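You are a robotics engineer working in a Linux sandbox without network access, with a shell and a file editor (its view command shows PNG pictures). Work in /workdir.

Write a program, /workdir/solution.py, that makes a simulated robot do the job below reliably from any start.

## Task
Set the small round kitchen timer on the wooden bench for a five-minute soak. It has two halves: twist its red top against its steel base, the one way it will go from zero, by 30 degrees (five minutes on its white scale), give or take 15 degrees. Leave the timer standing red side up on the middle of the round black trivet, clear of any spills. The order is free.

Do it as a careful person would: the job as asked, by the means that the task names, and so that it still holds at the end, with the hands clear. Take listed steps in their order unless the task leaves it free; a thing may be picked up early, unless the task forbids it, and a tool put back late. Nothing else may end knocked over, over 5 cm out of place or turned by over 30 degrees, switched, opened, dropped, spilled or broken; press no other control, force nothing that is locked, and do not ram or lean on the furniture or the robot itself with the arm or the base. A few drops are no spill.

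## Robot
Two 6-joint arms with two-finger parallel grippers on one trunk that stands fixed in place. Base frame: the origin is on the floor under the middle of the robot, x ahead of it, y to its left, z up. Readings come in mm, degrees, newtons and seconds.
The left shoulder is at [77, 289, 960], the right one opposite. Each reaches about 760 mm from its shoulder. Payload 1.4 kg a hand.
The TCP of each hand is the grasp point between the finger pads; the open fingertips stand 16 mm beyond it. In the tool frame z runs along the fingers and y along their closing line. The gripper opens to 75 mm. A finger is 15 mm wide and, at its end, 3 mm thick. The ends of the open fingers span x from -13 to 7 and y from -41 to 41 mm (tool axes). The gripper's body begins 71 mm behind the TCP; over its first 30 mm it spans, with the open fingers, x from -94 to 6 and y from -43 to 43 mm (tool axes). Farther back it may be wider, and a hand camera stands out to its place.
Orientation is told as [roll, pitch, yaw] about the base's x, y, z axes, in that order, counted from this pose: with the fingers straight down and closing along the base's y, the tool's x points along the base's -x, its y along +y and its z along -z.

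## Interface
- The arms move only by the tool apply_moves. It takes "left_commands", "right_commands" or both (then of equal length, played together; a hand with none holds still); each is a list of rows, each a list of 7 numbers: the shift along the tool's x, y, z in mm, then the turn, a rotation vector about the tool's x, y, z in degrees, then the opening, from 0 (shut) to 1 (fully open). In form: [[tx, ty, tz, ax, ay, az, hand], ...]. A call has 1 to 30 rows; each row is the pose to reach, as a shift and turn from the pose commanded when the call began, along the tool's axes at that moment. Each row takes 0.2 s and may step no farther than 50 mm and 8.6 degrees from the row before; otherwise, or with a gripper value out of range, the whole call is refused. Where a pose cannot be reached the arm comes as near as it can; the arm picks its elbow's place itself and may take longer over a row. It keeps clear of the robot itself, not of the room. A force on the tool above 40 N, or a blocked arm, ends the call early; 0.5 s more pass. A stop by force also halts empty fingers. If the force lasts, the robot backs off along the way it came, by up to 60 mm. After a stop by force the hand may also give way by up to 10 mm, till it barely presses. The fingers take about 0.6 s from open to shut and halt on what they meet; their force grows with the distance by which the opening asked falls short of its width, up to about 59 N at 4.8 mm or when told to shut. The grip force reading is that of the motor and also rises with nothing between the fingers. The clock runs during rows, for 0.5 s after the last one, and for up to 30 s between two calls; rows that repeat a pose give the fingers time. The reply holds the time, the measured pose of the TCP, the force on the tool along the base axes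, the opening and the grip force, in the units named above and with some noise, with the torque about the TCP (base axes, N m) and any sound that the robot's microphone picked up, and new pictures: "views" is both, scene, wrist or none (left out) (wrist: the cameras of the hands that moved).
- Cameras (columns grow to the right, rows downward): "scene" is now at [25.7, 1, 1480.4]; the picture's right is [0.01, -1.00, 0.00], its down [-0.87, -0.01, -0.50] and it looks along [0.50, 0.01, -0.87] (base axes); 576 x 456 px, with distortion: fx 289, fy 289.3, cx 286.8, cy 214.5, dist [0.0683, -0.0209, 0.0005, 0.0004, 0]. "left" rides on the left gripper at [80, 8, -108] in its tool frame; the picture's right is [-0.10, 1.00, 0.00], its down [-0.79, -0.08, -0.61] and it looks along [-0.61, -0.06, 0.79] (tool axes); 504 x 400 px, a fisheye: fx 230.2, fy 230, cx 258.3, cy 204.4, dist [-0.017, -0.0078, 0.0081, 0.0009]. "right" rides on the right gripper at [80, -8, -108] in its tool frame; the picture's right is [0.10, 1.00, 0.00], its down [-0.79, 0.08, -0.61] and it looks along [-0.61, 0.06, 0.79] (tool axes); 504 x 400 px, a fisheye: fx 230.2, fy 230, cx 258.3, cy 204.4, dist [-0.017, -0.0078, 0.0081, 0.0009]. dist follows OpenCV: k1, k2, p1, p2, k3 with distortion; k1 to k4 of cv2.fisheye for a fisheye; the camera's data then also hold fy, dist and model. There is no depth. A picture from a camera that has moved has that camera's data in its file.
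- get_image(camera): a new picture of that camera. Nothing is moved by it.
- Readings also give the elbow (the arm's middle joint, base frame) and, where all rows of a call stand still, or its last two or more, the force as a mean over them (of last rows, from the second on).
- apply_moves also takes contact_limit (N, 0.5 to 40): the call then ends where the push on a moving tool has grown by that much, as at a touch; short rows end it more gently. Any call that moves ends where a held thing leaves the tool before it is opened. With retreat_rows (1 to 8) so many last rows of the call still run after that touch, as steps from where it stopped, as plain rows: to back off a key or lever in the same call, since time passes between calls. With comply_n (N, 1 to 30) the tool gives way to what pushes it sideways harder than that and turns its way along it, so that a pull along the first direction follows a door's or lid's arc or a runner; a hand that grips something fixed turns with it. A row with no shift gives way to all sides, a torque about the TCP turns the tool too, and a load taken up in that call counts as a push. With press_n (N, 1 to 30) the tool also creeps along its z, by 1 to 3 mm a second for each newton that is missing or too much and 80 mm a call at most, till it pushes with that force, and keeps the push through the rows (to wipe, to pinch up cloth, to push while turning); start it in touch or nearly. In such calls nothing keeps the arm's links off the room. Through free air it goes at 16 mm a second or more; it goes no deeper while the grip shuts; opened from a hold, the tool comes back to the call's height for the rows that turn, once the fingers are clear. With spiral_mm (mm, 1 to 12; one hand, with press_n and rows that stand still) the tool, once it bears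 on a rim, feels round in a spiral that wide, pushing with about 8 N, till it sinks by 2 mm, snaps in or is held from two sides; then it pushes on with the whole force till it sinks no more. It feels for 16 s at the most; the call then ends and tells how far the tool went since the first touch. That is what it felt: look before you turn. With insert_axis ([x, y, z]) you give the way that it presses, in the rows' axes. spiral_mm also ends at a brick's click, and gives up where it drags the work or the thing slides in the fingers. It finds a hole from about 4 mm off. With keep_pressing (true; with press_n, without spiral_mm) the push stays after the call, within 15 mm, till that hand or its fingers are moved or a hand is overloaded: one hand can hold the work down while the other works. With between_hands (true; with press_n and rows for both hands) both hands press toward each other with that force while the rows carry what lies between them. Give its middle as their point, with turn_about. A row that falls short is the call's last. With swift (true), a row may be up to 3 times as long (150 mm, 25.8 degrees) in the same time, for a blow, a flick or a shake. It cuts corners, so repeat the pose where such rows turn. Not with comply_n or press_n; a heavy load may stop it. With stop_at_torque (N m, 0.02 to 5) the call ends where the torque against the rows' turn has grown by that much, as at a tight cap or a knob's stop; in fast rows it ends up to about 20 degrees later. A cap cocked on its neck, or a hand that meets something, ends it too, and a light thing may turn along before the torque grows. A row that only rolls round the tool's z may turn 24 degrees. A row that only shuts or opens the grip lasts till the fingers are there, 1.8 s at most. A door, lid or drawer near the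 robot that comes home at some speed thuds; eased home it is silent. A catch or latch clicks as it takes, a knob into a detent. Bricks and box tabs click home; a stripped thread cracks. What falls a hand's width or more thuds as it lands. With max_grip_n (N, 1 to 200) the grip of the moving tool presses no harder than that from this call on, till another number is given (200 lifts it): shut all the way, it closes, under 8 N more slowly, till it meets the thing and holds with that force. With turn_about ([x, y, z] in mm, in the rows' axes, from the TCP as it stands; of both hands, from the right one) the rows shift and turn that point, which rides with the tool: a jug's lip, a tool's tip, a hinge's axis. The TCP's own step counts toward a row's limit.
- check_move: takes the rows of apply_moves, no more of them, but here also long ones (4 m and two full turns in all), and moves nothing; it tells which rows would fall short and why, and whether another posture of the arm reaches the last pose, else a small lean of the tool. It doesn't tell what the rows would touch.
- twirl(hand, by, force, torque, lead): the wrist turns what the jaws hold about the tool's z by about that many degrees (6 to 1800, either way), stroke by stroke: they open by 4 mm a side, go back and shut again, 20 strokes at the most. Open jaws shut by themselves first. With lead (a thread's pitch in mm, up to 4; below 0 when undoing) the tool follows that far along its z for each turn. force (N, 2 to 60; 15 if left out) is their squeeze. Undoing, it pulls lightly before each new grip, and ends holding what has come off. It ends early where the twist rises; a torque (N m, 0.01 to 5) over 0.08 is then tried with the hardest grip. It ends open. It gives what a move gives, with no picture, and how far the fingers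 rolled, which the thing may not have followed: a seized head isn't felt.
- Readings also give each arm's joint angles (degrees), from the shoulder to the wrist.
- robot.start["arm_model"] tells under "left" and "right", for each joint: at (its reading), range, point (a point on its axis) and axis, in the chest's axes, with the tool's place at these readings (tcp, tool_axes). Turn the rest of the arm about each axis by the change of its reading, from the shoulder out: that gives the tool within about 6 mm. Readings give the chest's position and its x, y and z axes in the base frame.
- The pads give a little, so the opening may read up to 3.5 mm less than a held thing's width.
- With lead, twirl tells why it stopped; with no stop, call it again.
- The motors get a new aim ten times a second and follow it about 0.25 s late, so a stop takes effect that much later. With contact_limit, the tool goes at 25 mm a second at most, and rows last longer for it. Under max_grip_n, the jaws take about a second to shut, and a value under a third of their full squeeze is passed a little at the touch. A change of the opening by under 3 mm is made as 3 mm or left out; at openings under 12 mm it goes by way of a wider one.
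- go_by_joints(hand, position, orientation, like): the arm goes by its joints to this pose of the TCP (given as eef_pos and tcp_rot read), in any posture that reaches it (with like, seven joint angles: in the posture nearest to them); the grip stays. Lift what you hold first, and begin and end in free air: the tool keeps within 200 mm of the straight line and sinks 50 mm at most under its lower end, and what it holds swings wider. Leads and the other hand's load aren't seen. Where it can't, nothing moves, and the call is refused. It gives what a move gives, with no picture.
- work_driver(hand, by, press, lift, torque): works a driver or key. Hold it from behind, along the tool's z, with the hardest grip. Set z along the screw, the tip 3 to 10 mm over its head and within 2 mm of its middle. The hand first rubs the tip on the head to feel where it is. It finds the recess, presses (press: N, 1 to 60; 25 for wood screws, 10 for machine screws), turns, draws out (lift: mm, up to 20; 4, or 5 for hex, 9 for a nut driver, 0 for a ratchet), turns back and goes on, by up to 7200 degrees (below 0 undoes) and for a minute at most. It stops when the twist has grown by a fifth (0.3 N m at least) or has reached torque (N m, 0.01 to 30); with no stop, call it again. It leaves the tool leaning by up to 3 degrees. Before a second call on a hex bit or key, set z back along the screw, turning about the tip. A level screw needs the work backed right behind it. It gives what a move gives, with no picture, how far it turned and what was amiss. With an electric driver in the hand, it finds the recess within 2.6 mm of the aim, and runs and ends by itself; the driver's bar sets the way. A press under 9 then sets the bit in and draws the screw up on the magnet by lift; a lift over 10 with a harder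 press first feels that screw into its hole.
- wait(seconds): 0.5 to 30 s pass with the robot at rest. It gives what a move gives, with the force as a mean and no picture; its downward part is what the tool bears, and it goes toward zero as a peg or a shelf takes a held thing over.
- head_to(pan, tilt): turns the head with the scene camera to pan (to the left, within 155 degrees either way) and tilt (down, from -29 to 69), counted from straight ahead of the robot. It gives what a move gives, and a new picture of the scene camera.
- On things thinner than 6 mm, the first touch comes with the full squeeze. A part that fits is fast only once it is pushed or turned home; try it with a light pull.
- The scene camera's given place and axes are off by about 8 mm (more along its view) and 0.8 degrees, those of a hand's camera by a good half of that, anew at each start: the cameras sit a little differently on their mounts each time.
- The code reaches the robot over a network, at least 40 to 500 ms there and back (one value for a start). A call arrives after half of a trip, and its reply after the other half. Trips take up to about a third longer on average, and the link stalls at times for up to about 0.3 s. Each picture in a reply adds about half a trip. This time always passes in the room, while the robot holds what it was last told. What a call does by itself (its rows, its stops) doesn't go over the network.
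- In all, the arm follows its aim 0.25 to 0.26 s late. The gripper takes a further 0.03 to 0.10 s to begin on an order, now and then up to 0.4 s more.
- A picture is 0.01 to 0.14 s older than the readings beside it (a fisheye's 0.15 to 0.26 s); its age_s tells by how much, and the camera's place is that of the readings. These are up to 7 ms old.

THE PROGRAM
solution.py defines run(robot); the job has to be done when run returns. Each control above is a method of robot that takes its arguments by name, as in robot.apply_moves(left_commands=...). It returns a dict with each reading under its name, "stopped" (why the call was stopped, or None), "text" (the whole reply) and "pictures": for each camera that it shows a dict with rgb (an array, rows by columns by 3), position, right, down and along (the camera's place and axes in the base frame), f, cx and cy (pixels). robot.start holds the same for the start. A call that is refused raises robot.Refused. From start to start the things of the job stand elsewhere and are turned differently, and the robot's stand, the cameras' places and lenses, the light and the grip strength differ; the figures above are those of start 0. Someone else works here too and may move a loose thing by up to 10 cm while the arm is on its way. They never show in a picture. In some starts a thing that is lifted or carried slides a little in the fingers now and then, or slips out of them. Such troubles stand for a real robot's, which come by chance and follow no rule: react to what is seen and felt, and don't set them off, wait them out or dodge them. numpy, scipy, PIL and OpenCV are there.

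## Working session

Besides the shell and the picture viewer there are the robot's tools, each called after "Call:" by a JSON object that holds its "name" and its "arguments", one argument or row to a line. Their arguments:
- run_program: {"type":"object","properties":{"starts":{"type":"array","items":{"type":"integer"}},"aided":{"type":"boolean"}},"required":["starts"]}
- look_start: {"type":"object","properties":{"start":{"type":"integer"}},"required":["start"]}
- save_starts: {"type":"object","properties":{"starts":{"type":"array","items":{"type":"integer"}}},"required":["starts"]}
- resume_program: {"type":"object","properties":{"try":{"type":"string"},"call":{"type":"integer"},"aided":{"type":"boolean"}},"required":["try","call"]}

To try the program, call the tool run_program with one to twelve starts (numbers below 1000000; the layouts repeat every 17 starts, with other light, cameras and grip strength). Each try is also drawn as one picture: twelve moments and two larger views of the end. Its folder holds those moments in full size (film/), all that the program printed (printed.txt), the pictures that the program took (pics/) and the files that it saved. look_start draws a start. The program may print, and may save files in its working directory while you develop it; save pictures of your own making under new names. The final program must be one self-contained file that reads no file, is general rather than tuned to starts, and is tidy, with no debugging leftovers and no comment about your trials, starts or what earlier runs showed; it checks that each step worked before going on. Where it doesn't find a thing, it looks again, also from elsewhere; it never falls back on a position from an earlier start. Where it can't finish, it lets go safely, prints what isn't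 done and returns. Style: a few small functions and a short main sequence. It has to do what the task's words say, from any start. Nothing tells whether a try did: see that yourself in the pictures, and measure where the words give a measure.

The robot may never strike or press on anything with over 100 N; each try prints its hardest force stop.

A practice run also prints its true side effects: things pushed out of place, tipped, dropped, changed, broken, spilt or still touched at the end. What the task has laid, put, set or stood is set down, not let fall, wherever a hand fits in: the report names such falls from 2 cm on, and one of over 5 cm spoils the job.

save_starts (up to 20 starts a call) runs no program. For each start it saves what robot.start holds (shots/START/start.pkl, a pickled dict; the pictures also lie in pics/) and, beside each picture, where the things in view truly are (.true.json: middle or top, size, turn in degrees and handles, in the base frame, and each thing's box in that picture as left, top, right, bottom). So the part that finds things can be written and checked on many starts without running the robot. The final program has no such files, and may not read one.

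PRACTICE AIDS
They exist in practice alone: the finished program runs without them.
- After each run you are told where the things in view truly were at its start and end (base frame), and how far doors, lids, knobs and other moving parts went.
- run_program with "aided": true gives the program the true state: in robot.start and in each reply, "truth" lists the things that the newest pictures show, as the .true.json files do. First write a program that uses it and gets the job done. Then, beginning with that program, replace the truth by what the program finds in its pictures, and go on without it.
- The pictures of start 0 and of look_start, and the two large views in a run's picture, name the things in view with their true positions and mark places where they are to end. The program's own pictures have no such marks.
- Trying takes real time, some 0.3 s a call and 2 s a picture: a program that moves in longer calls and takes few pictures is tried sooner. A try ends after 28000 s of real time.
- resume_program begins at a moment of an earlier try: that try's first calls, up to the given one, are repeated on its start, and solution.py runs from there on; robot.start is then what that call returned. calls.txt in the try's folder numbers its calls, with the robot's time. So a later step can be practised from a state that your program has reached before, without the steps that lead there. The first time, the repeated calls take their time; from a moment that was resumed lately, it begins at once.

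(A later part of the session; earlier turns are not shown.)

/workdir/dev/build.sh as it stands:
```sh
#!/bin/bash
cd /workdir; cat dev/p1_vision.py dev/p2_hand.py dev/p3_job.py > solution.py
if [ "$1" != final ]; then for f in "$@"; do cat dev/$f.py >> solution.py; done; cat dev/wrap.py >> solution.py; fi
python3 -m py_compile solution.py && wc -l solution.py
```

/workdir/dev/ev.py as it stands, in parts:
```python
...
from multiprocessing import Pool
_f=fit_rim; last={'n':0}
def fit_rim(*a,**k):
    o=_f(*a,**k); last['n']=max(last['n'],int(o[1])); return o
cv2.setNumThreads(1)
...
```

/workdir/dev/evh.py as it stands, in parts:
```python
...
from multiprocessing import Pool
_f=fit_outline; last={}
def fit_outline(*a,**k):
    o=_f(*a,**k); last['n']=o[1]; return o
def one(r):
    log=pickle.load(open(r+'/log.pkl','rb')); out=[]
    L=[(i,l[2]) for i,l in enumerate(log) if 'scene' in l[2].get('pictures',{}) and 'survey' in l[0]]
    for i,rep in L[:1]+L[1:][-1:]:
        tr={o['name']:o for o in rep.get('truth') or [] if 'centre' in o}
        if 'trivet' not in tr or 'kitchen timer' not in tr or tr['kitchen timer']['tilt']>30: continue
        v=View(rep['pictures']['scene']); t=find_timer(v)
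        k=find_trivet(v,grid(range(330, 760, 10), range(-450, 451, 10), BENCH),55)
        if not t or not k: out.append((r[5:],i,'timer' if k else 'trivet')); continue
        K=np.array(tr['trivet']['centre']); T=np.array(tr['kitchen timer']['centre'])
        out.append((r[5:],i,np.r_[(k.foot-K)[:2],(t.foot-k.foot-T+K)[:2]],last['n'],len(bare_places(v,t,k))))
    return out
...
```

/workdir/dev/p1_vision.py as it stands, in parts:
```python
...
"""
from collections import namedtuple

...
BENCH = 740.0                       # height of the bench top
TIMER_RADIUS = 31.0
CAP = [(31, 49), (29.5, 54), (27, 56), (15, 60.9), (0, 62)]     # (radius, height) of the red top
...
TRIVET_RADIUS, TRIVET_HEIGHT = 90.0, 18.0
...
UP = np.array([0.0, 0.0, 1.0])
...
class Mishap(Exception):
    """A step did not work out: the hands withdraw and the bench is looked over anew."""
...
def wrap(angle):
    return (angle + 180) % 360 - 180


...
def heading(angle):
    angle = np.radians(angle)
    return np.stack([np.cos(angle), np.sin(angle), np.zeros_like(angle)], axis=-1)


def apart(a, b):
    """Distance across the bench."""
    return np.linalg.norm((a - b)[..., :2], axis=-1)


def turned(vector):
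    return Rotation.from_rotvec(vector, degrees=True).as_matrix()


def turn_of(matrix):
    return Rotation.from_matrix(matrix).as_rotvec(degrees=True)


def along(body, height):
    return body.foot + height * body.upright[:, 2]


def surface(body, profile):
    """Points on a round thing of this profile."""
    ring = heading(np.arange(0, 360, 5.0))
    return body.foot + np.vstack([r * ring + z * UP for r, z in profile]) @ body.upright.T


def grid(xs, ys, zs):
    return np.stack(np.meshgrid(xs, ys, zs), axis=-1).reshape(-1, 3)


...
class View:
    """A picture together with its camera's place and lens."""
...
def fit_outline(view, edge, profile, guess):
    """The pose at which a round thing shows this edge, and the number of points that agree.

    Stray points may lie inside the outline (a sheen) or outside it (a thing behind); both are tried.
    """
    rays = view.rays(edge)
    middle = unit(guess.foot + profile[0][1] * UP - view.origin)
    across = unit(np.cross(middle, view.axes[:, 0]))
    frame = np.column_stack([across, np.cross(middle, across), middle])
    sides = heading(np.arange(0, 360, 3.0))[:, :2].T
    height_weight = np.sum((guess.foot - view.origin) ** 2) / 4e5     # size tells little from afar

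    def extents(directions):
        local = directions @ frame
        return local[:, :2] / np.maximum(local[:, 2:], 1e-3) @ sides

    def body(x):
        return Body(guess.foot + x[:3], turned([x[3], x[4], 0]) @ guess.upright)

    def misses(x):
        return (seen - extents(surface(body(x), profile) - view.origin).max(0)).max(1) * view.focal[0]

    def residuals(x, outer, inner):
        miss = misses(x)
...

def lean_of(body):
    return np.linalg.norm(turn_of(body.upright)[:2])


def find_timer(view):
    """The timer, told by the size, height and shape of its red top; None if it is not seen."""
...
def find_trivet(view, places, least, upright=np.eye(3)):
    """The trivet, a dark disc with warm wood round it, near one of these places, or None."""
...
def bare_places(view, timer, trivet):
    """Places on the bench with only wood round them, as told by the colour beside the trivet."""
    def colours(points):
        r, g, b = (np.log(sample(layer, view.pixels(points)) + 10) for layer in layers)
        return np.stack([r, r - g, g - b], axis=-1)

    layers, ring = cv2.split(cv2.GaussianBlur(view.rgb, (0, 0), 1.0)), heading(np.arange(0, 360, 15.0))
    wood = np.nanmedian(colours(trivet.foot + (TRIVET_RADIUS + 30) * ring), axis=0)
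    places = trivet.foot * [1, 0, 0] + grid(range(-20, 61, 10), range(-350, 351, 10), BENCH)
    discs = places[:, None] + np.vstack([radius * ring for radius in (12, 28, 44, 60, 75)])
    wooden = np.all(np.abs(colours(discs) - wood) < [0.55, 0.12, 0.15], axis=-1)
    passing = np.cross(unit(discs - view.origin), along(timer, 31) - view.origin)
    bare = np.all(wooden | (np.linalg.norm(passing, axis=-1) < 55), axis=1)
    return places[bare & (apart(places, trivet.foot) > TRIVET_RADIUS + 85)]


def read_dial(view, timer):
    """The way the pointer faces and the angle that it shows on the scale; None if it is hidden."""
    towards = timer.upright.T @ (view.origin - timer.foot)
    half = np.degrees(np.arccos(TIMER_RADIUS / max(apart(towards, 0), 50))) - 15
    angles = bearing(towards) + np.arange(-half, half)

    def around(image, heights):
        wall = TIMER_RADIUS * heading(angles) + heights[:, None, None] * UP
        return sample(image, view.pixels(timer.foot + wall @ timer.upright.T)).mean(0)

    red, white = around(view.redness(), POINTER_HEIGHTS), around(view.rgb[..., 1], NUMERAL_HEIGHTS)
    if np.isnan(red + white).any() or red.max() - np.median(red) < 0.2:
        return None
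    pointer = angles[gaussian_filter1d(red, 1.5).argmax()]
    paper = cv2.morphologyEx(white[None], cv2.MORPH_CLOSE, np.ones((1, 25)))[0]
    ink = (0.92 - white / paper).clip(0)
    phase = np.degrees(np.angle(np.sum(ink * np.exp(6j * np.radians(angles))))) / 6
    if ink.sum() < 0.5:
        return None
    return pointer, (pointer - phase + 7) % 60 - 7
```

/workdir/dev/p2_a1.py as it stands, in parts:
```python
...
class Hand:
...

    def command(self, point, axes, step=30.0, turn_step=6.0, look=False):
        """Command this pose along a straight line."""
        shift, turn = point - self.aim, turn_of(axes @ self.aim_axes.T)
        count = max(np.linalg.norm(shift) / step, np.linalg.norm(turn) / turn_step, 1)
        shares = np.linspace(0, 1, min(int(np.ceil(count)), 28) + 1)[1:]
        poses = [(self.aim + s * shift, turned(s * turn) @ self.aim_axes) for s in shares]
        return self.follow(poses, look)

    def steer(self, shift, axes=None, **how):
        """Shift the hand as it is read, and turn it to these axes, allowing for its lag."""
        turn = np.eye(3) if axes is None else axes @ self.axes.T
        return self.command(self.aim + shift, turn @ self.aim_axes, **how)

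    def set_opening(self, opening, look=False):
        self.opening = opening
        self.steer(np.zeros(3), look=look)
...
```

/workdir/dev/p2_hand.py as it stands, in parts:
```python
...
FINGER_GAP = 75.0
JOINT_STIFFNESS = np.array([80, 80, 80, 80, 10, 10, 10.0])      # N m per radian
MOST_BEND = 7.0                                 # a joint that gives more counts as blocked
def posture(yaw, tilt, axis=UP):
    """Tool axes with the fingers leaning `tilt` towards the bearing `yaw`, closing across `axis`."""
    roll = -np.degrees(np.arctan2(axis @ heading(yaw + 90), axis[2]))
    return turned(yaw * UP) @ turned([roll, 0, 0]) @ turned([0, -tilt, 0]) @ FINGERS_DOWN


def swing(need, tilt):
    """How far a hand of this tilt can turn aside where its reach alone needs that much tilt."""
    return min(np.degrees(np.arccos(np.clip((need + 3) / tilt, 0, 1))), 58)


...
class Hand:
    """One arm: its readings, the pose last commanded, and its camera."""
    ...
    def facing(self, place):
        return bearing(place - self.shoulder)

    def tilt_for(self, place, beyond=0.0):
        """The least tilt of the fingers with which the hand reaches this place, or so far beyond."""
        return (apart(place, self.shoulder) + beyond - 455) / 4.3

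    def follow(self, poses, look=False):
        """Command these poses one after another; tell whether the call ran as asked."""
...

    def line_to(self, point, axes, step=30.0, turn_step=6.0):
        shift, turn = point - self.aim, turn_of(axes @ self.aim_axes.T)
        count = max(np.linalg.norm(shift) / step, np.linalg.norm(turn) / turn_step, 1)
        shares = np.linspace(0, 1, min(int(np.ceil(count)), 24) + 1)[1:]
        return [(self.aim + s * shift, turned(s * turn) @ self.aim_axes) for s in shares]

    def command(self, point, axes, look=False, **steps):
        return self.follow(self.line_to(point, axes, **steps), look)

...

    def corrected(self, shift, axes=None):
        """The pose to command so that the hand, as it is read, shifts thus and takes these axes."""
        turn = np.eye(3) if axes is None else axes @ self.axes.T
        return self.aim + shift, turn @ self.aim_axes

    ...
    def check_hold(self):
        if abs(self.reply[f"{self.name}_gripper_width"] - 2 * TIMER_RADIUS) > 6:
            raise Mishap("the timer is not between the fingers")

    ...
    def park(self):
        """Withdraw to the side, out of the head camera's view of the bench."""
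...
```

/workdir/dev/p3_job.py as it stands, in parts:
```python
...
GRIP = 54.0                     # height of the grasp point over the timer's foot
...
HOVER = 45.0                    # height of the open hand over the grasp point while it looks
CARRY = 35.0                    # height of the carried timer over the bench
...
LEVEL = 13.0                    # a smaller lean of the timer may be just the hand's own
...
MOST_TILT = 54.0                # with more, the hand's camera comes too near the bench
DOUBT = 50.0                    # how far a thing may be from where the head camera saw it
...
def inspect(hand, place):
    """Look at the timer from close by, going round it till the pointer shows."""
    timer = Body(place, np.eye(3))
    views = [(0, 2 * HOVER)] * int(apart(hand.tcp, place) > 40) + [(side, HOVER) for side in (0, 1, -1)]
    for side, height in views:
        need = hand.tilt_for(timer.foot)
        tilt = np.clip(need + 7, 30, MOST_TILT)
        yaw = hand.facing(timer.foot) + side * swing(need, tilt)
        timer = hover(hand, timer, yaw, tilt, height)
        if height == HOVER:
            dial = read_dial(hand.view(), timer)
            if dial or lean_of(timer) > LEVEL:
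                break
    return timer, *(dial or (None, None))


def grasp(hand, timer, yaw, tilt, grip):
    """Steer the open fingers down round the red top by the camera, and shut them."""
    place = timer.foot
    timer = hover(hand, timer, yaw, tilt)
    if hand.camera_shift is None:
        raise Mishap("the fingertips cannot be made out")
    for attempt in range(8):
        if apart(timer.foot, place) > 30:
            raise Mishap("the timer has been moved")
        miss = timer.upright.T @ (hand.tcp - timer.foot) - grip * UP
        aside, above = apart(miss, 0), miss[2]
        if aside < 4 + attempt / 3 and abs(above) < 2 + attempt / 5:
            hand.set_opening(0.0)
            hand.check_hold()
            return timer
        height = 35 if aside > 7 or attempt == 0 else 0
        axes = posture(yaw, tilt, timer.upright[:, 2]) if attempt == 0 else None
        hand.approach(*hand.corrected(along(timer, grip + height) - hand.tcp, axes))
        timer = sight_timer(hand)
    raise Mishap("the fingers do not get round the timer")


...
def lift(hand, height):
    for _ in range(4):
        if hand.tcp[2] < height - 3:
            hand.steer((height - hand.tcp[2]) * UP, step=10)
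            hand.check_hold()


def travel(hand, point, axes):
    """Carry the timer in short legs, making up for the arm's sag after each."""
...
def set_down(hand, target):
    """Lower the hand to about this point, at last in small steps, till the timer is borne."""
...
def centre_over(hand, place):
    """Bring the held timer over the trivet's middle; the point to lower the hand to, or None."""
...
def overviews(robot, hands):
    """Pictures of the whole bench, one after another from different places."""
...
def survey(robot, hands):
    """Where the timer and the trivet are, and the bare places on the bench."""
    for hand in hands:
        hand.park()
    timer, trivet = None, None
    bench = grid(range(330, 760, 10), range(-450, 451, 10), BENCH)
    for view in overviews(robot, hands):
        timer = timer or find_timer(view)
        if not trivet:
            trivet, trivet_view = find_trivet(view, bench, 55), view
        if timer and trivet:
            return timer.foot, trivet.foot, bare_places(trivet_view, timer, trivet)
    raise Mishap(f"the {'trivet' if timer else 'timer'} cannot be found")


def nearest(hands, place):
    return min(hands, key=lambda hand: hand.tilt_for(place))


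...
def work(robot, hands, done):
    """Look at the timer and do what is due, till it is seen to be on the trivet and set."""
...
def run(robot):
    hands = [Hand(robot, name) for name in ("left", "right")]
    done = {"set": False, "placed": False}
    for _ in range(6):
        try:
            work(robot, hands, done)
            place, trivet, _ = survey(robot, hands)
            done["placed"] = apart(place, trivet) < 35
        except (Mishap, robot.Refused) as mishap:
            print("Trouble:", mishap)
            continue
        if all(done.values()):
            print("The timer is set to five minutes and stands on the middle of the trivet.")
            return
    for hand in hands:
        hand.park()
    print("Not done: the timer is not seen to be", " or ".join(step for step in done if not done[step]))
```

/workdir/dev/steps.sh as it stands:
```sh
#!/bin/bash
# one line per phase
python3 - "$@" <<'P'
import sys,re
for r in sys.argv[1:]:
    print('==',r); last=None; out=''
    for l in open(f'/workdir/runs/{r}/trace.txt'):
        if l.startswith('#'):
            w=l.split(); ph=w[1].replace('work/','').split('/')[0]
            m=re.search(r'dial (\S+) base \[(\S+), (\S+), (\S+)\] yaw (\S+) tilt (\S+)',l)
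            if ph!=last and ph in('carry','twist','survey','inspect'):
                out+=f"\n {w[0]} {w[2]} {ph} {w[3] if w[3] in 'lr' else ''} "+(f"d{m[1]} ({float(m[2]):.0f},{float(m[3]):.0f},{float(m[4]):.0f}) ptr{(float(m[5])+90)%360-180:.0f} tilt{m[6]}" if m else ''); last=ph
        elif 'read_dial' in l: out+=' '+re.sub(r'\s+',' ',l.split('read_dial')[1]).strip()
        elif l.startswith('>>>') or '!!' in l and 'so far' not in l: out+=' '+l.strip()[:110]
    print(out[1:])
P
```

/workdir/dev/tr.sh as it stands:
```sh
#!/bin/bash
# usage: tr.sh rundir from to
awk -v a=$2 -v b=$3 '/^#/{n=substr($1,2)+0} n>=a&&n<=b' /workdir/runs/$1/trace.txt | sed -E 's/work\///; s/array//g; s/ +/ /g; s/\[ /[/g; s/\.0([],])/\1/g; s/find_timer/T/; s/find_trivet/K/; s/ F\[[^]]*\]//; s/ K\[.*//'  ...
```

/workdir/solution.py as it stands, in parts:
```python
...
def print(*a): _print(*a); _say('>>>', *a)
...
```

```bash
cd /workdir; dev/tr.sh 019_start29 4 56 230 | sed 's/ dial.*tilt/ tilt/'
```

```text
#4 inspect/hover t13.6 r p[580.2 45. 893.8] r[0.3 -46.6 33.1] lag[1. 0.4 9.8] w75.0 tilt 0 | T (([573.9, 74.7, 764.9]), ([6.8, -4.9]))
#5 inspect/hover t16.0 r p[572. 66.2 866.7] r[3.3 -49.2 33.5] lag[2.7 -2.2 3.4] w75.0 tilt 0 | T (([569.3, 71.8, 765.3]), ([6.5, -4.7])) | read_dial [-133.6 0. ]
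#6 carry/grasp/hover t18.5 r p[566.1 67.2 868.5] r[2.5 -48.1 38.9] lag[1.2 1.5 4.7] w75.0 tilt 0 | T (([570.9, 70. , 764.8]), ([6.6, -4.5]))
#7 carry/grasp t20.9 r p[561.7 58.4 850. ] r[3.1 -47.4 39.4] lag[-1. 0.1 1.8] w75.0 tilt 0 | T (([569.9, 67.3, 766.1]), ([6.6, -4.7]))
#8 carry/grasp t23.3 r p[568. 62.2 828.7] r[3. -47.9 39.5] lag[1.5 1.3 10.9] w75.0 tilt 0 | T (([569. , 64.9, 763.9]), ([6.1, -4.9]))
#9 carry/grasp t25.6 r p[567.1 61.3 821.3] r[2.9 -48.7 39.5] lag[4.2 3.5 14.8] w75.0 tilt 0 | T (([567.2, 63.6, 763.7]), ([5.6, -4.2]))
#10 carry/grasp t28.0 r p[562.4 55.9 812.7] r[2.9 -48.3 39.5] lag[3.3 1.1 10.2] w75.0 tilt 0 | T (([570.2, 64.9, 761.1]), ([2.5, -1.3]))
#11 carry/grasp t30.7 r p[568.9 61.8 851.3] r[2.9 -48.3 39.7] lag[4. 1.8 11.5] w75.0 tilt 0 | T (([569.1, 68.6, 764.9]), ([6.6, -4.7]))
#12 carry/grasp t33.3 r p[558.9 56.6 847.5] r[3. -47.8 39.7] lag[1. -0. 6.] w75.0 tilt 0 | T (([568.1, 69.3, 766. ]), ([6.7, -4.7]))
#13 carry/grasp t35.6 r p[566. 63.5 824. ] r[2.9 -48.3 39.9] lag[3.3 0.5 10.5] w75.0 tilt 0 | T (([566. , 65.8, 764. ]), ([5.5, -4.5]))
#14 carry/grasp t38.0 r p[561.8 60.8 819.5] r[2.9 -48.6 39.9] lag[3.4 0.6 12.4] w75.0 tilt 0 | T (([565.4, 65.9, 763.9]), ([5.6, -3.7])) |>>> Trouble: the fingers do not get round the timer
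#15 survey/park/let_go t39.1 r p[561.5 59.8 819.3] r[2.8 -48.5 39.9] lag[-0.3 -1. -0.2] w75.0 tilt 0
#16 park/let_go/set_opening t40.1 r p[561.4 59.9 819.1] r[2.8 -48.4 39.9] lag[-0.4 -0.9 -0.4] w75.0 tilt 0
#17 survey/park/let_go t41.7 r p[559.3 58.4 866.4] r[3. -47.5 39.8] lag[-2.1 -1.5 -12.7] w75.0 tilt 0
#18 survey/park t46.0 r p[298.5 -377.2 996.2] r[0.4 0.6 -0.1] lag[-1.5 2.8 -3.8] w75.0 tilt 0
#19 survey/overviews t47.5 tilt 0 | T (([579.3, 44.7, 740. ]), ([-0.5, 1.1])) | K (([487.1, -175.5, 740. ]), ([0.7, -0.6]))
#20 inspect/hover t53.5 r p[579.4 45.4 894.4] r[0.2 -46.9 33.4] lag[0.1 0.7 10.4] w75.0 tilt 0 | T (([573.6, 74.2, 765.3]), ([6.7, -4.9]))
#21 inspect/hover t55.9 r p[571.9 66.5 872.7] r[3.5 -49.4 33.3] lag[2.8 -1.4 8.9] w75.0 tilt 0 | T (([569.2, 73.2, 764.6]), ([6.7, -4.6])) | read_dial [-132.7 0.8]
#22 carry/grasp/hover t58.2 r p[565.2 69.4 871.2] r[3. -48.7 39.3] lag[0.3 2.5 8.1] w75.0 tilt 0 | T (([570.4, 70.8, 764.8]), ([6.7, -4.6]))
#23 carry/grasp t60.6 r p[562.3 59.9 849.6] r[2.7 -47.5 39.7] lag[-0.7 2. 4.8] w75.0 tilt 0 | T (([570.2, 67.1, 765.6]), ([6.6, -4.8]))
#24 carry/grasp t62.9 r p[568.2 60.1 825.4] r[2.6 -48.1 39.8] lag[1.8 1.3 11.1] w75.0 tilt 0 | T (([567.9, 63.6, 763.8]), ([5.6, -4.6]))
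#25 carry/grasp t65.3 r p[565.1 59.8 818.8] r[2.6 -48.3 39.9] lag[3.4 2.8 12.6] w75.0 tilt 0 | T (([566.1, 64.3, 763.7]), ([5.5, -3.8]))
#26 carry/grasp/set_opening t67.4 r p[564.6 59.8 817.8] r[2.8 -48.3 39.8] lag[2.9 2.8 11.6] w60.6 tilt 0
#27 carry/lift t69.0 r p[555.9 54.6 821.4] r[3.2 -45.3 39.6] lag[-5.8 -2.4 -19.8] w60.6 tilt 3
#28 carry/lift t70.6 r p[553.3 51.8 844.3] r[3.4 -43.7 39.4] lag[-8.4 -5.2 -28.3] w60.6 tilt 5
#29 carry/lift t71.6 r p[553.9 51.1 851.9] r[3.5 -43.5 39.3] lag[-7.8 -5.9 -29.2] w60.6 tilt 5
#30 carry/travel t73.1 r p[536.5 -0.4 858.9] r[2.1 -44.9 33.3] lag[-8.5 -0.8 -22.5] w60.6 tilt 4
#31 carry/travel t74.9 r p[522.6 -64. 856.5] r[2.6 -45.7 24.2] lag[-6.4 -2.6 -18.3] w60.6 tilt 3
#32 carry/travel t76.5 r p[503.7 -118.2 854.9] r[2.8 -47.3 16.5] lag[-6.4 -1.9 -16. ] w60.6 tilt 1
#33 carry/travel t78.5 r p[485.5 -171.6 854.1] r[2.4 -48.5 9.3] lag[-8. 2. -14.7] w60.6 tilt 2 | T (([490. , -169.6, 799.8]), ([2.3, -6.3])) | K (([486.2, -158.2, 761.2]), ([4.2, -5.5]))
#34 carry/centre_over/travel t80.5 r p[477.7 -167. 849.7] r[2.2 -48.3 9.1] lag[-8.2 -1.9 -15.2] w60.6 tilt 2 | T (([481.6, -164.7, 795.8]), ([2.4, -7.1])) | K (([485. , -155.2, 761.7]), ([4
#35 carry/set_down t82.3 r p[481.4 -161. 850.6] r[2.7 -50. 8.9] lag[-4.8 -1.4 -3.4] w60.6 tilt 3
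#36 carry/set_down t83.7 r p[478.1 -160.1 837.1] r[2.6 -49.8 9. ] lag[-4.7 -1.5 -5.2] w60.6 tilt 3
#37 carry/set_down t84.9 r p[479.4 -158.9 836.1] r[2.8 -50.4 8.8] lag[-3.3 -0.4 -1.2] w60.6 tilt 3
#38 carry/set_down t86.1 r p[480.8 -158.5 836.4] r[3.1 -51.4 8.5] lag[-0.6 1.1 4.1] w60.6 tilt 4
#39 carry/set_down/let_go t87.1 r p[480.6 -158.2 837. ] r[3.1 -51.4 8.6] lag[-0.2 0.3 0.6] w60.6 tilt 4
#40 set_down/let_go/set_opening t88.3 r p[480.6 -158.5 837. ] r[3.1 -51.4 8.5] lag[-0.2 0. 0.6] w74.6 tilt 0
#41 carry/set_down/let_go t90.1 r p[476.8 -159.4 889.3] r[2.8 -50.6 8.8] lag[-3.8 -0.9 -7.7] w74.6 tilt 0
#42 inspect/hover t92.9 r p[481.9 -157. 888. ] r[-0.2 -30.7 18.5] lag[1.1 1.5 6.6] w74.6 tilt 0 | T (([495.9, -150.6, 773.5]), ([4.8, -6.1])) | read_dial [-163.5 1.3] | K (([491.7, -153.6, 
#43 twist/grasp/hover t96.0 r p[490.6 -154.7 879.4] r[-0.2 -15.7 35. ] lag[0.4 0.4 7.4] w74.6 tilt 0 | T (([497. , -149.7, 766.4]), ([5.6, -5.4]))
#44 twist/grasp t98.4 r p[488. -158.2 856.6] r[1.2 -14.9 35.1] lag[0.1 0.8 6. ] w74.6 tilt 0 | T (([494.9, -152.7, 766.6]), ([5.2, -5.2]))
#45 twist/grasp t100.8 r p[491.3 -157.7 823.8] r[1.2 -14.8 35.1] lag[1.6 1. 6.1] w74.6 tilt 0 | T (([492.6, -155. , 766.2]), ([4.8, -6.2]))
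#46 twist/grasp t103.1 r p[485.7 -159.5 822.5] r[1.2 -14.8 35.1] lag[0.9 1.3 5.4] w74.6 tilt 0 | T (([492.8, -155.1, 767. ]), ([4.8, -6.4]))
#47 twist/grasp/set_opening t105.0 r p[485.7 -159.2 822.3] r[1.5 -15. 35. ] lag[0.9 1.6 5.2] w60.8 tilt 0
#48 twist t108.0 r p[484.7 -159.4 818.3] r[1.5 -14.7 35.1] lag[32.5 11.7 39.7] w60.8 tilt 0
#49 twist t111.0 r p[484.9 -159.4 818.8] r[5. -13.4 2.8] lag[32.7 11.7 40.2] w60.8 tilt 0
#50 twist t114.0 r p[485.8 -159.1 823.4] r[5.4 -13.7 2.1] lag[0.1 0.1 1.1] w60.8 tilt 0
#51 twist/let_go t114.9 r p[485.8 -158.9 823.6] r[5.3 -13.8 2.2] lag[0. 0.2 0.2] w60.8 tilt 0
#52 twist/let_go/set_opening t116.1 r p[485.8 -158.7 823.8] r[5.3 -13.8 2.2] lag[0. 0.4 0.4] w74.8 tilt 0
#53 twist/let_go t117.9 r p[483.9 -159. 875. ] r[5. -12.7 2.3] lag[-1.9 -0.3 -8.8] w74.8 tilt 0
#54 inspect/hover t120.7 r p[497.3 -149.7 880.3] r[0.2 -30.7 18.8] lag[1.4 0.9 7.8] w74.8 tilt 0 | T (([493.2, -147.6, 772. ]), ([4.6, -6.1])) | read_dial [-163.8 32.6] | K (([490.5, -152.
#55 survey/park t124.1 r p[299.8 -379.3 996.4] r[0.5 0.8 0.2] lag[-0.2 0.7 -3.6] w74.8 tilt 0
#56 survey/overviews t125.4 tilt 0 | T (([505.9, -175.3, 740. ]), ([-0.4, -1.2])) | K (([487.4, -175.5, 740. ]), ([0.9, -1.1])) |>>> The timer is set to five minutes and stands on the midd
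```

```bash
cd /workdir; python3 - <<'P'
p='/workdir/dev/p2_hand.py'; s=open(p).read()
a=s.index('    def line_to'); b=s.index('    def corrected')
s=s[:a]+'''    def command(self, point, axes, step=30.0, turn_step=6.0, look=False):
        """Command this pose along a straight line."""
        shift, turn = point - self.aim, turn_of(axes @ self.aim_axes.T)
        count = max(np.linalg.norm(shift) / step, np.linalg.norm(turn) / turn_step, 1)
        shares = np.linspace(0, 1, min(int(np.ceil(count)), 28) + 1)[1:]
        poses = [(self.aim + s * shift, turned(s * turn) @ self.aim_axes) for s in shares]
        return self.follow(poses, look)

    def approach(self, point, axes):
        """Come to this pose from above, so that the arm lags the same way each time, and look."""
        if self.aim[2] - point[2] < 2.5 * apart(self.aim, point):
            self.command(point + 40 * UP, axes)
        self.command(point, axes, step=12, look=True)

'''+s[b:]
open(p,'w').write(s)
p='/workdir/dev/p3_job.py'; s=open(p).read()
s=s.replace('for attempt in range(8):','for attempt in range(10):')
s=s.replace('if aside < 4 + attempt / 3 and abs(above) < 2 + attempt / 5:','if aside < 4 + attempt / 3 and abs(above) < 2.5 + attempt / 6:')
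s=s.replace('height = 35 if aside > 7 or attempt == 0 else 0','height = 35 if aside > 9 or attempt == 0 else 14 if above > 24 else 0')
open(p,'w').write(s)
P
dev/build.sh
```

```text
730 solution.py
```

Call:
{"name": "run_program", "arguments": {
  "starts": [29,36],
  "aided": true
}}

```text
start 29: the program ran to its end; ended at 86 s after 45 calls; force stops 0; side effects: none; picture: runs/020_start29/film.png
truly, at the start (base frame, mm): dial middle [572.0, 48.0, 788.0], turned to 0.0 degrees (shut 0.0, open 355.0); kitchen timer middle [572.0, 48.0, 757.0], turned -43.0 degrees; trivet top [484.0, -170.0, 758.0], turned -26.0 degrees; trivet middle [484.0, -170.0, 749.0], turned -26.0 degrees
truly, at the end (base frame, mm): dial middle [490.0, -166.0, 806.0], turned to 31.8 degrees (shut 0.0, open 355.0); kitchen timer middle [490.0, -166.0, 775.0], turned -72.0 degrees; trivet top [484.0, -170.0, 758.0], turned -26.0 degrees; trivet middle [484.0, -170.0, 749.0], turned -26.0 degrees
truly, parts that move: dial turns from 0 (shut) to 355 (open) degrees: 0 at the start, 0 to 33.1 on the way, 31.8 at the end
The timer is set to five minutes and stands on the middle of the trivet.

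start 36: the program ran to its end; ended at 102 s after 53 calls; force stops 0; side effects: none; picture: runs/020_start36/film.png
truly, at the start (base frame, mm): dial middle [523.0, 65.0, 788.0], turned to 0.0 degrees (shut 0.0, open 355.0); kitchen timer middle [523.0, 65.0, 757.0], turned -103.0 degrees; trivet top [485.0, -115.0, 758.0], turned -148.0 degrees; trivet middle [485.0, -115.0, 749.0], turned -148.0 degrees
truly, at the end (base frame, mm): dial middle [487.0, -117.0, 806.0], turned to 31.9 degrees (shut 0.0, open 355.0); kitchen timer middle [487.0, -117.0, 775.0], turned -69.0 degrees; trivet top [485.0, -115.0, 758.0], turned -148.0 degrees; trivet middle [485.0, -115.0, 749.0], turned -148.0 degrees
truly, parts that move: dial turns from 0 (shut) to 355 (open) degrees: 0 at the start, 0 to 33.2 on the way, 31.9 at the end
Trouble: the timer has been moved
The timer is set to five minutes and stands on the middle of the trivet.
```

```bash
cd /workdir; ls runs | tail -3; dev/tr.sh 020_start29 4 45 200 | sed 's/ dial.*tilt/ tilt/' | grep -E 'grasp|hover'; dev/steps.sh 020_start36
```

```text
019_start29
020_start29
020_start36
#4 inspect/hover t12.4 r p[575.8 42.5 924.6] r[0.4 -46. 33. ] lag[-3.4 -2.1 0.6] w75.0 tilt 0
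#5 inspect/hover t14.4 r p[578.7 43.4 892.4] r[0.3 -46.2 33.1] lag[-0.5 -1.2 8.4] w75.0 tilt 0 | T (([573.7, 73.6, 765.6]), ([6.6, -4.7]))
#6 inspect/hover t15.7 r p[569. 62.7 890.1] r[2.9 -47.3 33.5] lag[-0.3 -4.7 -14. ] w75.0 tilt 0
#7 inspect/hover t17.7 r p[571.1 65.2 868.6] r[3. -49.2 33.5] lag[1.8 -2.2 4.5] w75.0 tilt 0 | T (([568.8, 72.1, 765.1]), ([6.5, -4.6])) | read_dial [-133.6 -0.1
#8 carry/grasp/hover t19.0 r p[559.7 63.1 884.8] r[3. -46. 38.7] lag[-4.8 -3. -18.8] w75.0 tilt 0
#9 carry/grasp/hover t21.0 r p[566.1 67.9 874.6] r[2.7 -48.5 38.9] lag[1.6 1.8 11. ] w75.0 tilt 0 | T (([571.2, 70.1, 764.5]), ([6.6, -4.5]))
#10 carry/grasp t22.8 r p[565.2 60.3 852.9] r[2.7 -47.6 39.4] lag[2.6 2.2 11.2] w75.0 tilt 0 | T (([570.4, 68. , 764.8]), ([6.7, -4.8]))
#11 carry/grasp t24.5 r p[565. 60.4 830.3] r[2.7 -47.6 39.4] lag[2.9 2.5 9.4] w75.0 tilt 0 | T (([568.2, 65.4, 764.5]), ([6.3, -4.7]))
#12 carry/grasp t26.2 r p[563.7 59.5 818.4] r[2.7 -47.8 39.4] lag[2.9 2.5 9.8] w75.0 tilt 0 | T (([566.6, 63. , 763.2]), ([4.9, -3.4]))
#13 carry/grasp/set_opening t28.3 r p[564.3 59.8 818.3] r[2.8 -48.1 39.6] lag[3.5 2.8 9.7] w60.6 tilt 0
#29 inspect/hover t53.3 r p[480.5 -159. 883.2] r[-0.2 -30.6 18.3] lag[-0.7 0.5 1.9] w74.5 tilt 0 | T (([497.8, -151.3, 774.4]), ([4.8, -6.2])) | read_dial [-16
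#30 twist/grasp/hover t55.4 r p[492.7 -156.8 915.6] r[0.1 -15.6 35. ] lag[0.7 -1. 2.7] w74.5 tilt 0
#31 twist/grasp/hover t57.3 r p[494.6 -155.8 880.5] r[0. -15.7 35. ] lag[2.6 0. 7.6] w74.5 tilt 0 | T (([499. , -150.5, 766.7]), ([5.2, -5.1]))
#32 twist/grasp t59.1 r p[490.1 -157.1 857.9] r[1. -14.9 35.1] lag[1.9 1.8 7. ] w74.5 tilt 0 | T (([496.5, -153. , 766.8]), ([5.2, -4.9]))
#33 twist/grasp t60.9 r p[491.2 -160.6 837.5] r[1. -14.8 35. ] lag[2.7 0.7 6.8] w74.5 tilt 0 | T (([496.4, -154.4, 766.4]), ([4.9, -6. ]))
#34 twist/grasp t62.6 r p[490.3 -160.6 824. ] r[1. -14.8 35. ] lag[2.6 -0.6 7.3] w74.5 tilt 0 | T (([495.3, -155.2, 766.7]), ([4.8, -6.3]))
#35 twist/grasp/set_opening t64.5 r p[490.1 -160.3 823.9] r[1.4 -14.9 35. ] lag[2.4 -0.3 7.2] w60.8 tilt 0
#42 inspect/hover t78.7 r p[497.6 -152.2 907.9] r[0.6 -29.2 18. ] lag[-0.2 -0.9 -5.5] w74.8 tilt 0
#43 inspect/hover t80.7 r p[496.6 -150.4 880.9] r[0.6 -30.7 18.2] lag[-1.2 0.9 7.5] w74.8 tilt 0 | T (([496.3, -149.8, 772.5]), ([4.5, -6.1])) | read_dial [-1
== 020_start36
 #1 t2.9 survey l d0.0 (523,65,757) ptr167 tilt0
 #4 t11.6 inspect r d0.0 (523,65,757) ptr167 tilt0 [-192.6 -1.1]
 #7 t17.4 carry r d0.0 (523,65,757) ptr167 tilt0 >>> Trouble: the timer has been moved
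 #11 t23.8 survey r d0.0 (440,37,757) ptr170 tilt0
 #16 t36.4 inspect r d0.0 (440,37,757) ptr170 tilt0 [-187.8 -0.4]
 #19 t42.3 carry r d0.0 (440,37,757) ptr170 tilt0
 #38 t71.8 inspect r d0.1 (486,-116,775) ptr-158 tilt0 [-155.4 -0.2]
 #39 t73.7 twist r d0.1 (486,-116,775) ptr-158 tilt0
 #51 t96.8 inspect r d32.4 (487,-117,775) ptr-159 tilt0 [-155.8 32.6]
 #52 t100.3 survey r d32.0 (487,-117,775) ptr-159 tilt0 >>> The timer is set to five minutes and stands on the middle of the trivet.
```

```bash
cd /workdir; python3 - <<'P'
p='/workdir/dev/p1_vision.py'; s=open(p).read()
a=s.index('from collections')
s='''"""Stand the kitchen timer on the middle of the trivet and set it to five minutes.

The timer is carried low to the trivet, by way of a bare place on the bench if it has to change
hands. There one hand takes the red top, presses the steel base down so that it stays put, and
twists. Place and setting are then read from the hand's picture, and corrected if need be.
Lengths are in mm and angles in degrees, in the robot's base frame.
"""
'''+s[a:]
s=s.replace('''    Stray points may lie inside the outline (a sheen) or outside it (a thing behind); both are tried.
''','''    Stray points may lie inside the outline (a sheen) or outside it (a thing behind it).
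''')
s=s.replace('''    def misses(x):
        return (seen - extents(surface(body(x), profile) - view.origin).max(0)).max(1) * view.focal[0]
''','''    def misses(x):
        outline = extents(surface(body(x), profile) - view.origin).max(0)
        return (seen - outline).max(1) * view.focal[0]
''')
s=s.replace('''    height_weight = np.sum((guess.foot - view.origin) ** 2) / 4e5     # size tells little from afar
''','''    height_weight = np.sum((guess.foot - view.origin) ** 2) / 4e5   # size tells little from afar
''')
s=s.replace('''    layers, ring = cv2.split(cv2.GaussianBlur(view.rgb, (0, 0), 1.0)), heading(np.arange(0, 360, 15.0))
''','''    layers = cv2.split(cv2.GaussianBlur(view.rgb, (0, 0), 1.0))
    ring = heading(np.arange(0, 360, 15.0))
''')
s=s.replace('''def lean_of(body):
    return np.linalg.norm(turn_of(body.upright)[:2])


''','')
s=s.replace('''def surface(body, profile):''','''def lean_of(body):
    return np.linalg.norm(turn_of(body.upright)[:2])


def surface(body, profile):''')
s=s.replace('''def read_dial''','''def standing_place(view, timer, trivet):
    """Where a timer seen from afar stands: on the trivet if it is in line with it, else as seen."""
    sight = along(timer, CAP[1][1]) - view.origin
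    raised = timer.foot + sight * (BENCH + TRIVET_HEIGHT - timer.foot[2]) / sight[2]
    return raised if apart(raised, trivet.foot) < TRIVET_RADIUS else timer.foot


def read_dial''')
open(p,'w').write(s)

p='/workdir/dev/p2_hand.py'; s=open(p).read()
s=s.replace('''        if abs(self.reply[f"{self.name}_gripper_width"] - 2 * TIMER_RADIUS) > 6:
''','''        if not -15 < self.reply[f"{self.name}_gripper_width"] - 2 * TIMER_RADIUS < 6:
''')
s=s.replace('''        """The least tilt of the fingers with which the hand reaches this place, or so far beyond."""
        return (apart(place, self.shoulder) + beyond - 455) / 4.3
''','''        """The least tilt of the fingers that lets the hand reach this place, or so far beyond."""
        return (apart(place, self.shoulder) + beyond - UPRIGHT_REACH) / REACH_PER_TILT
''')
s=s.replace('''JOINT_STIFFNESS =''','''UPRIGHT_REACH, REACH_PER_TILT = 455.0, 4.3      # from the shoulder, at the height of the bench
JOINT_STIFFNESS =''')
s=s.replace('''    """Tool axes with the fingers leaning `tilt` towards the bearing `yaw`, closing across `axis`."""''','''    """Tool axes with the fingers tilted towards the bearing `yaw`, closing across `axis`."""''')
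open(p,'w').write(s)

p='/workdir/dev/p3_job.py'; s=open(p).read()
s=s.replace('''    views = [(0, 2 * HOVER)] * int(apart(hand.tcp, place) > 40) + [(side, HOVER) for side in (0, 1, -1)]
    for side, height in views:
''','''    from_afar = [(0, 2 * HOVER)] if apart(hand.tcp, place) > 40 else []
    for side, height in from_afar + [(0, HOVER), (1, HOVER), (-1, HOVER)]:
''')
s=s.replace('''    timer, trivet = None, None
    bench = grid(range(330, 760, 10), range(-450, 451, 10), BENCH)
    for view in overviews(robot, hands):
        timer = timer or find_timer(view)
        if not trivet:
            trivet, trivet_view = find_trivet(view, bench, 55), view
        if timer and trivet:
            return timer.foot, trivet.foot, bare_places(trivet_view, timer, trivet)
''','''    timer, trivet = None, None
    bench = grid(range(330, 760, 10), range(-450, 451, 10), BENCH)
    for view in overviews(robot, hands):
        if not timer:
            timer, timer_view = find_timer(view), view
        if not trivet:
            trivet, trivet_view = find_trivet(view, bench, 55), view
        if timer and trivet:
            place = standing_place(timer_view, timer, trivet)
            return place, trivet.foot, bare_places(trivet_view, timer, trivet)
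''')
s=s.replace('''    print("Not done: the timer is not seen to be", " or ".join(step for step in done if not done[step]))
''','''    missing = " or ".join(step for step in done if not done[step])
    print(f"Not done: the timer is not seen to be {missing}.")
''')
open(p,'w').write(s)
p='/workdir/dev/evh.py'; s=open(p).read()
s=s.replace("(t.foot-k.foot-T+K)","(standing_place(v,t,k)-k.foot-T+K)").replace('''_f=fit_outline; last={}
def fit_outline(*a,**k):
    o=_f(*a,**k); last['n']=o[1]; return o''','''_f=fit_rim; last={'n':0}
def fit_rim(*a,**k):
    o=_f(*a,**k); last['n']=max(last['n'],int(o[1])); return o''').replace("v=View(rep","last['n']=0; v=View(rep")
open(p,'w').write(s)
P
dev/build.sh final; awk 'length>100{print FILENAME": "FNR": "length}' solution.py; python3 dev/evh.py '011*' '015*' '017*' '018*' '020*'; sed -n '/^# -* handling the timer/,$p' solution.py
```

```text
696 solution.py
[]
36 mean [-3.2  5.9  1.3  0.2] sd [10.1  9.4  3.2  1.9] max [27.7 27.7  8.7  7.7] agree [83 84 87 87 88 88 89 90 90 90 90 90] bare [328, 328, 329, 329, 329, 329, 329, 329]
# ---------------------------------------------------------------- handling the timer

GRIP = 54.0                     # height of the grasp point over the timer's foot
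TOP_GRIP = 57.5                 # the same, with the fingertips well clear of the steel base
HOVER = 45.0                    # height of the open hand over the grasp point while it looks
CARRY = 35.0                    # height of the carried timer over the bench
PRESS = 15.0                    # newtons on the base that keep it from turning along
LEVEL = 13.0                    # a smaller lean of the timer may be just the hand's own
EASY_TILT = 40.0                # a hand that needs more may leave the timer to the other one
MOST_TILT = 54.0                # with more, the hand's camera comes too near the bench
DOUBT = 50.0                    # how far a thing may be from where the head camera saw it


def sight_timer(hand):
    hand.calibrate()
    timer = find_timer(hand.view())
    if timer is None:
        raise Mishap("the timer is not where it was seen")
    return timer


def sight_trivet(hand, timer, place):
    """The trivet in the hand's picture, even if it has been moved from this place; or None."""
    view, near = hand.view(), range(-130, 131, 10)
    view.blank_out(surface(timer, [(TIMER_RADIUS, 0), *CAP]))
    level = timer.upright if lean_of(timer) < LEVEL else np.eye(3)
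    return find_trivet(view, [*place[:2], BENCH] + grid(near, near, range(-16, 17, 8)), 27, level)


def hover(hand, timer, yaw, tilt, height=HOVER):
    hand.approach(along(timer, GRIP) + height * UP, posture(yaw, tilt, timer.upright[:, 2]))
    return sight_timer(hand)


def inspect(hand, place):
    """Look at the timer from close by, going round it till the pointer shows."""
    timer = Body(place, np.eye(3))
    from_afar = [(0, 2 * HOVER)] if apart(hand.tcp, place) > 40 else []
    for side, height in from_afar + [(0, HOVER), (1, HOVER), (-1, HOVER)]:
        need = hand.tilt_for(timer.foot)
        tilt = np.clip(need + 7, 30, MOST_TILT)
        yaw = hand.facing(timer.foot) + side * swing(need, tilt)
        timer = hover(hand, timer, yaw, tilt, height)
        if height == HOVER:
            dial = read_dial(hand.view(), timer)
            if dial or lean_of(timer) > LEVEL:
                break
    return timer, *(dial or (None, None))


def grasp(hand, timer, yaw, tilt, grip):
    """Steer the open fingers down round the red top by the camera, and shut them."""
    place = timer.foot
    timer = hover(hand, timer, yaw, tilt)
    if hand.camera_shift is None:
        raise Mishap("the fingertips cannot be made out")
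    for attempt in range(10):
        if apart(timer.foot, place) > 30:
            raise Mishap("the timer has been moved")
        miss = timer.upright.T @ (hand.tcp - timer.foot) - grip * UP
        aside, above = apart(miss, 0), miss[2]
        if aside < 4 + attempt / 3 and abs(above) < 2.5 + attempt / 6:
            hand.set_opening(0.0)
            hand.check_hold()
            return timer
        height = 35 if aside > 9 or attempt == 0 else 14 if above > 24 else 0
        axes = posture(yaw, tilt, timer.upright[:, 2]) if attempt == 0 else None
        hand.approach(*hand.corrected(along(timer, grip + height) - hand.tcp, axes))
        timer = sight_timer(hand)
    raise Mishap("the fingers do not get round the timer")


def twist(hand, timer, angle):
    """Turn the red top clockwise by this angle, pressing the base down so that it stays."""
    tilt = np.clip(hand.tilt_for(timer.foot) + 5, 15, MOST_TILT)
    timer = grasp(hand, timer, hand.facing(timer.foot) + angle / 2, tilt, TOP_GRIP)
    point, axes = hand.tcp, hand.axes
    twisted = turned(-angle * timer.upright[:, 2]) @ axes
    ramp = hand.give(-PRESS * UP)
    pressing = [(point + shift, bend @ axes) for shift, bend in ramp]
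    easing = [(point + shift, bend @ twisted) for shift, bend in ramp[::-1]]
    if hand.follow(pressing) and hand.command(*easing[0], turn_step=3):
        hand.follow(easing)
    hand.let_go()


def lift(hand, height):
    for _ in range(4):
        if hand.tcp[2] < height - 3:
            hand.steer((height - hand.tcp[2]) * UP, step=10)
            hand.check_hold()


def travel(hand, point, axes):
    """Carry the timer in short legs, making up for the arm's sag after each."""
    start, start_axes, turn = hand.tcp, hand.axes, turn_of(axes @ hand.axes.T)
    legs = int(max(np.linalg.norm(point - start) / 70, np.linalg.norm(turn) / 35)) + 1
    for share in np.arange(1, legs + 1) / legs:
        hand.steer(start + share * (point - start) - hand.tcp, turned(share * turn) @ start_axes,
                   step=15, look=share == 1)
        hand.check_hold()


def set_down(hand, target):
    """Lower the hand to about this point, at last in small steps, till the timer is borne."""
    for _ in range(20):
        before = hand.tcp[2]
        step = np.clip(before - target[2] - 6, 5, 15)
        hand.steer([*(target - hand.tcp)[:2].clip(-step / 2, step / 2), -step], step=5)
        hand.check_hold()
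        stuck, lag = before - hand.tcp[2] < 0.4 * step, hand.tcp[2] - hand.aim[2]
        if stuck and lag > (2 if hand.tcp[2] < target[2] + 6 else 9):
            break
    place = hand.tcp - GRIP * UP
    hand.let_go()
    return place


def centre_over(hand, place):
    """Bring the held timer over the trivet's middle; the point to lower the hand to, or None."""
    target = None
    for _ in range(5):
        timer = find_timer(hand.view())
        trivet = timer and sight_trivet(hand, timer, place)
        if trivet:
            place = trivet.foot
            target = hand.tcp - trivet.upright.T @ (timer.foot - place) + TRIVET_HEIGHT * UP
        if target is None or apart(target, hand.tcp) < 10:
            return target
        travel(hand, target + (CARRY - TRIVET_HEIGHT) * UP, hand.axes)
    return None


def carry(hand, timer, pointer, goal, reader, trivet):
    """Stand the timer at the goal, turned so that the reader's camera will see the pointer."""
    place = timer.foot
    needs = hand.tilt_for(place), hand.tilt_for(goal, DOUBT * (goal is trivet))
    tilt = np.clip(max(needs) + 7, 27, MOST_TILT)
    sweep = hand.facing(goal) - hand.facing(place)
    turn = 180 if pointer is None else wrap(reader.facing(goal) + 180 - pointer - sweep)
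    half = turn / 2 * (lean_of(timer) < LEVEL)
    first, last = (np.clip(half, -swing(need, tilt), swing(need, tilt)) for need in needs)
    timer = grasp(hand, timer, hand.facing(place) - first, tilt, GRIP)
    home, home_axes = hand.tcp, hand.axes
    floor = home[2] - TRIVET_HEIGHT * (apart(place, trivet) < TRIVET_RADIUS)
    lift(hand, floor + CARRY)
    righting = turned(-0.6 * turn_of(timer.upright) * (lean_of(timer) > LEVEL))
    turning = turned((first + sweep + last) * UP)
    travel(hand, np.r_[goal[:2], floor + CARRY], turning @ righting @ home_axes)
    target = centre_over(hand, goal) if goal is trivet else np.r_[goal[:2], floor]
    if target is None:
        travel(hand, np.r_[home[:2], floor + CARRY], home_axes)
        set_down(hand, home)
        raise Mishap("the trivet is not where it was seen")
    return set_down(hand, target)


# ---------------------------------------------------------------- the job

SETTING = 30.0                  # five minutes
SPARE = 4.0                     # the clockwork runs back a little before the job is over


def overviews(robot, hands):
    """Pictures of the whole bench, one after another from different places."""
    for pan, tilt in ((0, 58), (20, 48), (-20, 48)):
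        yield View(robot.head_to(pan=pan, tilt=tilt)["pictures"]["scene"])
    for hand in hands:
        for y in (0.7 * hand.shoulder[1], 0):
            hand.command(np.array([350, y, 1000]), posture(0, 10), look=True)
            hand.calibrate()
            yield hand.view()
        hand.park()


def survey(robot, hands):
    """Where the timer and the trivet are, and the bare places on the bench."""
    for hand in hands:
        hand.park()
    timer, trivet = None, None
    bench = grid(range(330, 760, 10), range(-450, 451, 10), BENCH)
    for view in overviews(robot, hands):
        if not timer:
            timer, timer_view = find_timer(view), view
        if not trivet:
            trivet, trivet_view = find_trivet(view, bench, 55), view
        if timer and trivet:
            place = standing_place(timer_view, timer, trivet)
            return place, trivet.foot, bare_places(trivet_view, timer, trivet)
    raise Mishap(f"the {'trivet' if timer else 'timer'} cannot be found")


def nearest(hands, place):
    return min(hands, key=lambda hand: hand.tilt_for(place))


def plan(hands, place, trivet, bare):
    """The hand to take the timer, and its goal: the trivet, or a bare place for handing it over."""
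    def strain(hand, start, goal):
        return np.maximum(hand.tilt_for(start), hand.tilt_for(goal, DOUBT * (goal is trivet)))

    giver, taker = nearest(hands, place), nearest(hands, trivet)
    if apart(place, trivet) < TRIVET_RADIUS:
        return taker, trivet
    carrier = min(hands, key=lambda hand: strain(hand, place, trivet))
    direct = strain(carrier, place, trivet)
    relayed = np.maximum(strain(giver, place, bare), strain(taker, bare, trivet))
    easier = relayed < direct - 8
    if direct < EASY_TILT or not easier.any():
        return carrier, trivet
    return giver, bare[easier][np.argmin((apart(bare, trivet) + 10 * relayed)[easier])]


def stands_centred(hand, timer, place):
    trivet = apart(timer.foot, place) < 130 and sight_trivet(hand, timer, place)
    if not trivet:
        return False
    miss = trivet.upright.T @ (timer.foot - trivet.foot) - TRIVET_HEIGHT * UP
    return np.linalg.norm(miss) < 15 and (trivet.upright.T @ timer.upright)[2, 2] > 0.98


def work(robot, hands, done):
    """Look at the timer and do what is due, till it is seen to be on the trivet and set."""
    place, trivet, bare = survey(robot, hands)
    for _ in range(8):
        hand, goal = plan(hands, place, trivet, bare)
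        for other in set(hands) - {hand}:
            other.park()
        timer, pointer, setting = inspect(hand, place)
        place = timer.foot
        done["placed"] = stands_centred(hand, timer, trivet)
        done["set"] = pointer is not None and abs(setting - SETTING - SPARE / 2) < 6
        if all(done.values()):
            return
        if done["placed"] and pointer is not None:
            twist(hand, timer, SETTING + SPARE - setting)
        elif hand.tilt_for(place) < MOST_TILT:
            place = carry(hand, timer, pointer, goal, nearest(hands, trivet), trivet)
    raise Mishap("the steps do not lead to the end")


def run(robot):
    hands = [Hand(robot, name) for name in ("left", "right")]
    done = {"set": False, "placed": False}
    for _ in range(6):
        try:
            work(robot, hands, done)
            place, trivet, _ = survey(robot, hands)
            done["placed"] = apart(place, trivet) < 35
        except (Mishap, robot.Refused) as mishap:
            print("Trouble:", mishap)
            continue
        if all(done.values()):
            print("The timer is set to five minutes and stands on the middle of the trivet.")
            return
    for hand in hands:
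        hand.park()
    missing = " or ".join(step for step in done if not done[step])
    print(f"Not done: the timer is not seen to be {missing}.")
```

```bash
cd /workdir; python3 - <<'P'
p='/workdir/dev/p3_job.py'; s=open(p).read()
a=s.index('def carry('); b=s.index('# ---------------------------------------------------------------- the job')
s=s[:a]+'''def carrying_angles(hand, timer, goal, doubt, turn):
    """The hand's tilt, first bearing and turn that come nearest to turning the timer so much."""
    needs = hand.tilt_for(timer.foot), hand.tilt_for(goal, doubt)
    tilt = np.clip(max(needs) + 7, 27, MOST_TILT)
    sweep = hand.facing(goal) - hand.facing(timer.foot)
    half = wrap(turn - sweep) / 2 * (lean_of(timer) < LEVEL)
    first, last = (np.clip(half, -swing(need, tilt), swing(need, tilt)) for need in needs)
    return tilt, hand.facing(timer.foot) - first, first + sweep + last


def carry(hand, timer, goal, on_trivet, turn):
    """Stand the timer at the goal, turning it on the way as far as the hand allows."""
    tilt, yaw, turn = carrying_angles(hand, timer, goal, DOUBT * on_trivet, turn)
    timer = grasp(hand, timer, yaw, tilt, GRIP)
    home, home_axes = hand.tcp, hand.axes
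    target = np.r_[goal[:2], home[2]]
    righting = turned(-0.6 * turn_of(timer.upright) * (lean_of(timer) > LEVEL))
    lift(hand, home[2] + CARRY)
    travel(hand, target + CARRY * UP, turned(turn * UP) @ righting @ home_axes)
    if on_trivet:
        target = centre_over(hand, goal)
    if target is None:
        travel(hand, home + CARRY * UP, home_axes)
        set_down(hand, home)
        raise Mishap("the trivet is not where it was seen")
    return set_down(hand, target)


'''+s[b:]
s=s.replace('''            place = carry(hand, timer, pointer, goal, nearest(hands, trivet), trivet)
''','''            in_sight = nearest(hands, trivet).facing(goal) + 180
            turn = 130 if pointer is None else in_sight - pointer
            place = carry(hand, timer, goal, goal is trivet, turn)
''')
a=s.index('def run(robot)')
s=s[:a]+'''def confirm(robot, hands, done):
    """With the hands withdrawn, see that the timer still stands on the trivet's middle."""
    done["placed"] = False
    place, trivet, _ = survey(robot, hands)
    if apart(place, trivet) > 30:
        raise Mishap("the timer has left the middle of the trivet")


def run(robot):
    hands = [Hand(robot, name) for name in ("left", "right")]
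    done = {"set": False, "placed": False}
    for _ in range(10):
        try:
            work(robot, hands, done)
            confirm(robot, hands, done)
            print("The timer is set to five minutes and stands on the middle of the trivet.")
            return
        except (Mishap, robot.Refused) as mishap:
            print("Trouble:", mishap)
    for hand in hands:
        hand.park()
    missing = " or ".join(step for step in done if not done[step])
    print(f"Not done: the timer is not seen to be {missing}.")
'''
open(p,'w').write(s)
P
dev/build.sh; sed -i "s/l.split(); ph=w\[1\].replace('work\/','')/l.split(); ph=w[1].replace('work\/','').replace('confirm\/','')/" dev/steps.sh
```

```text
755 solution.py
```

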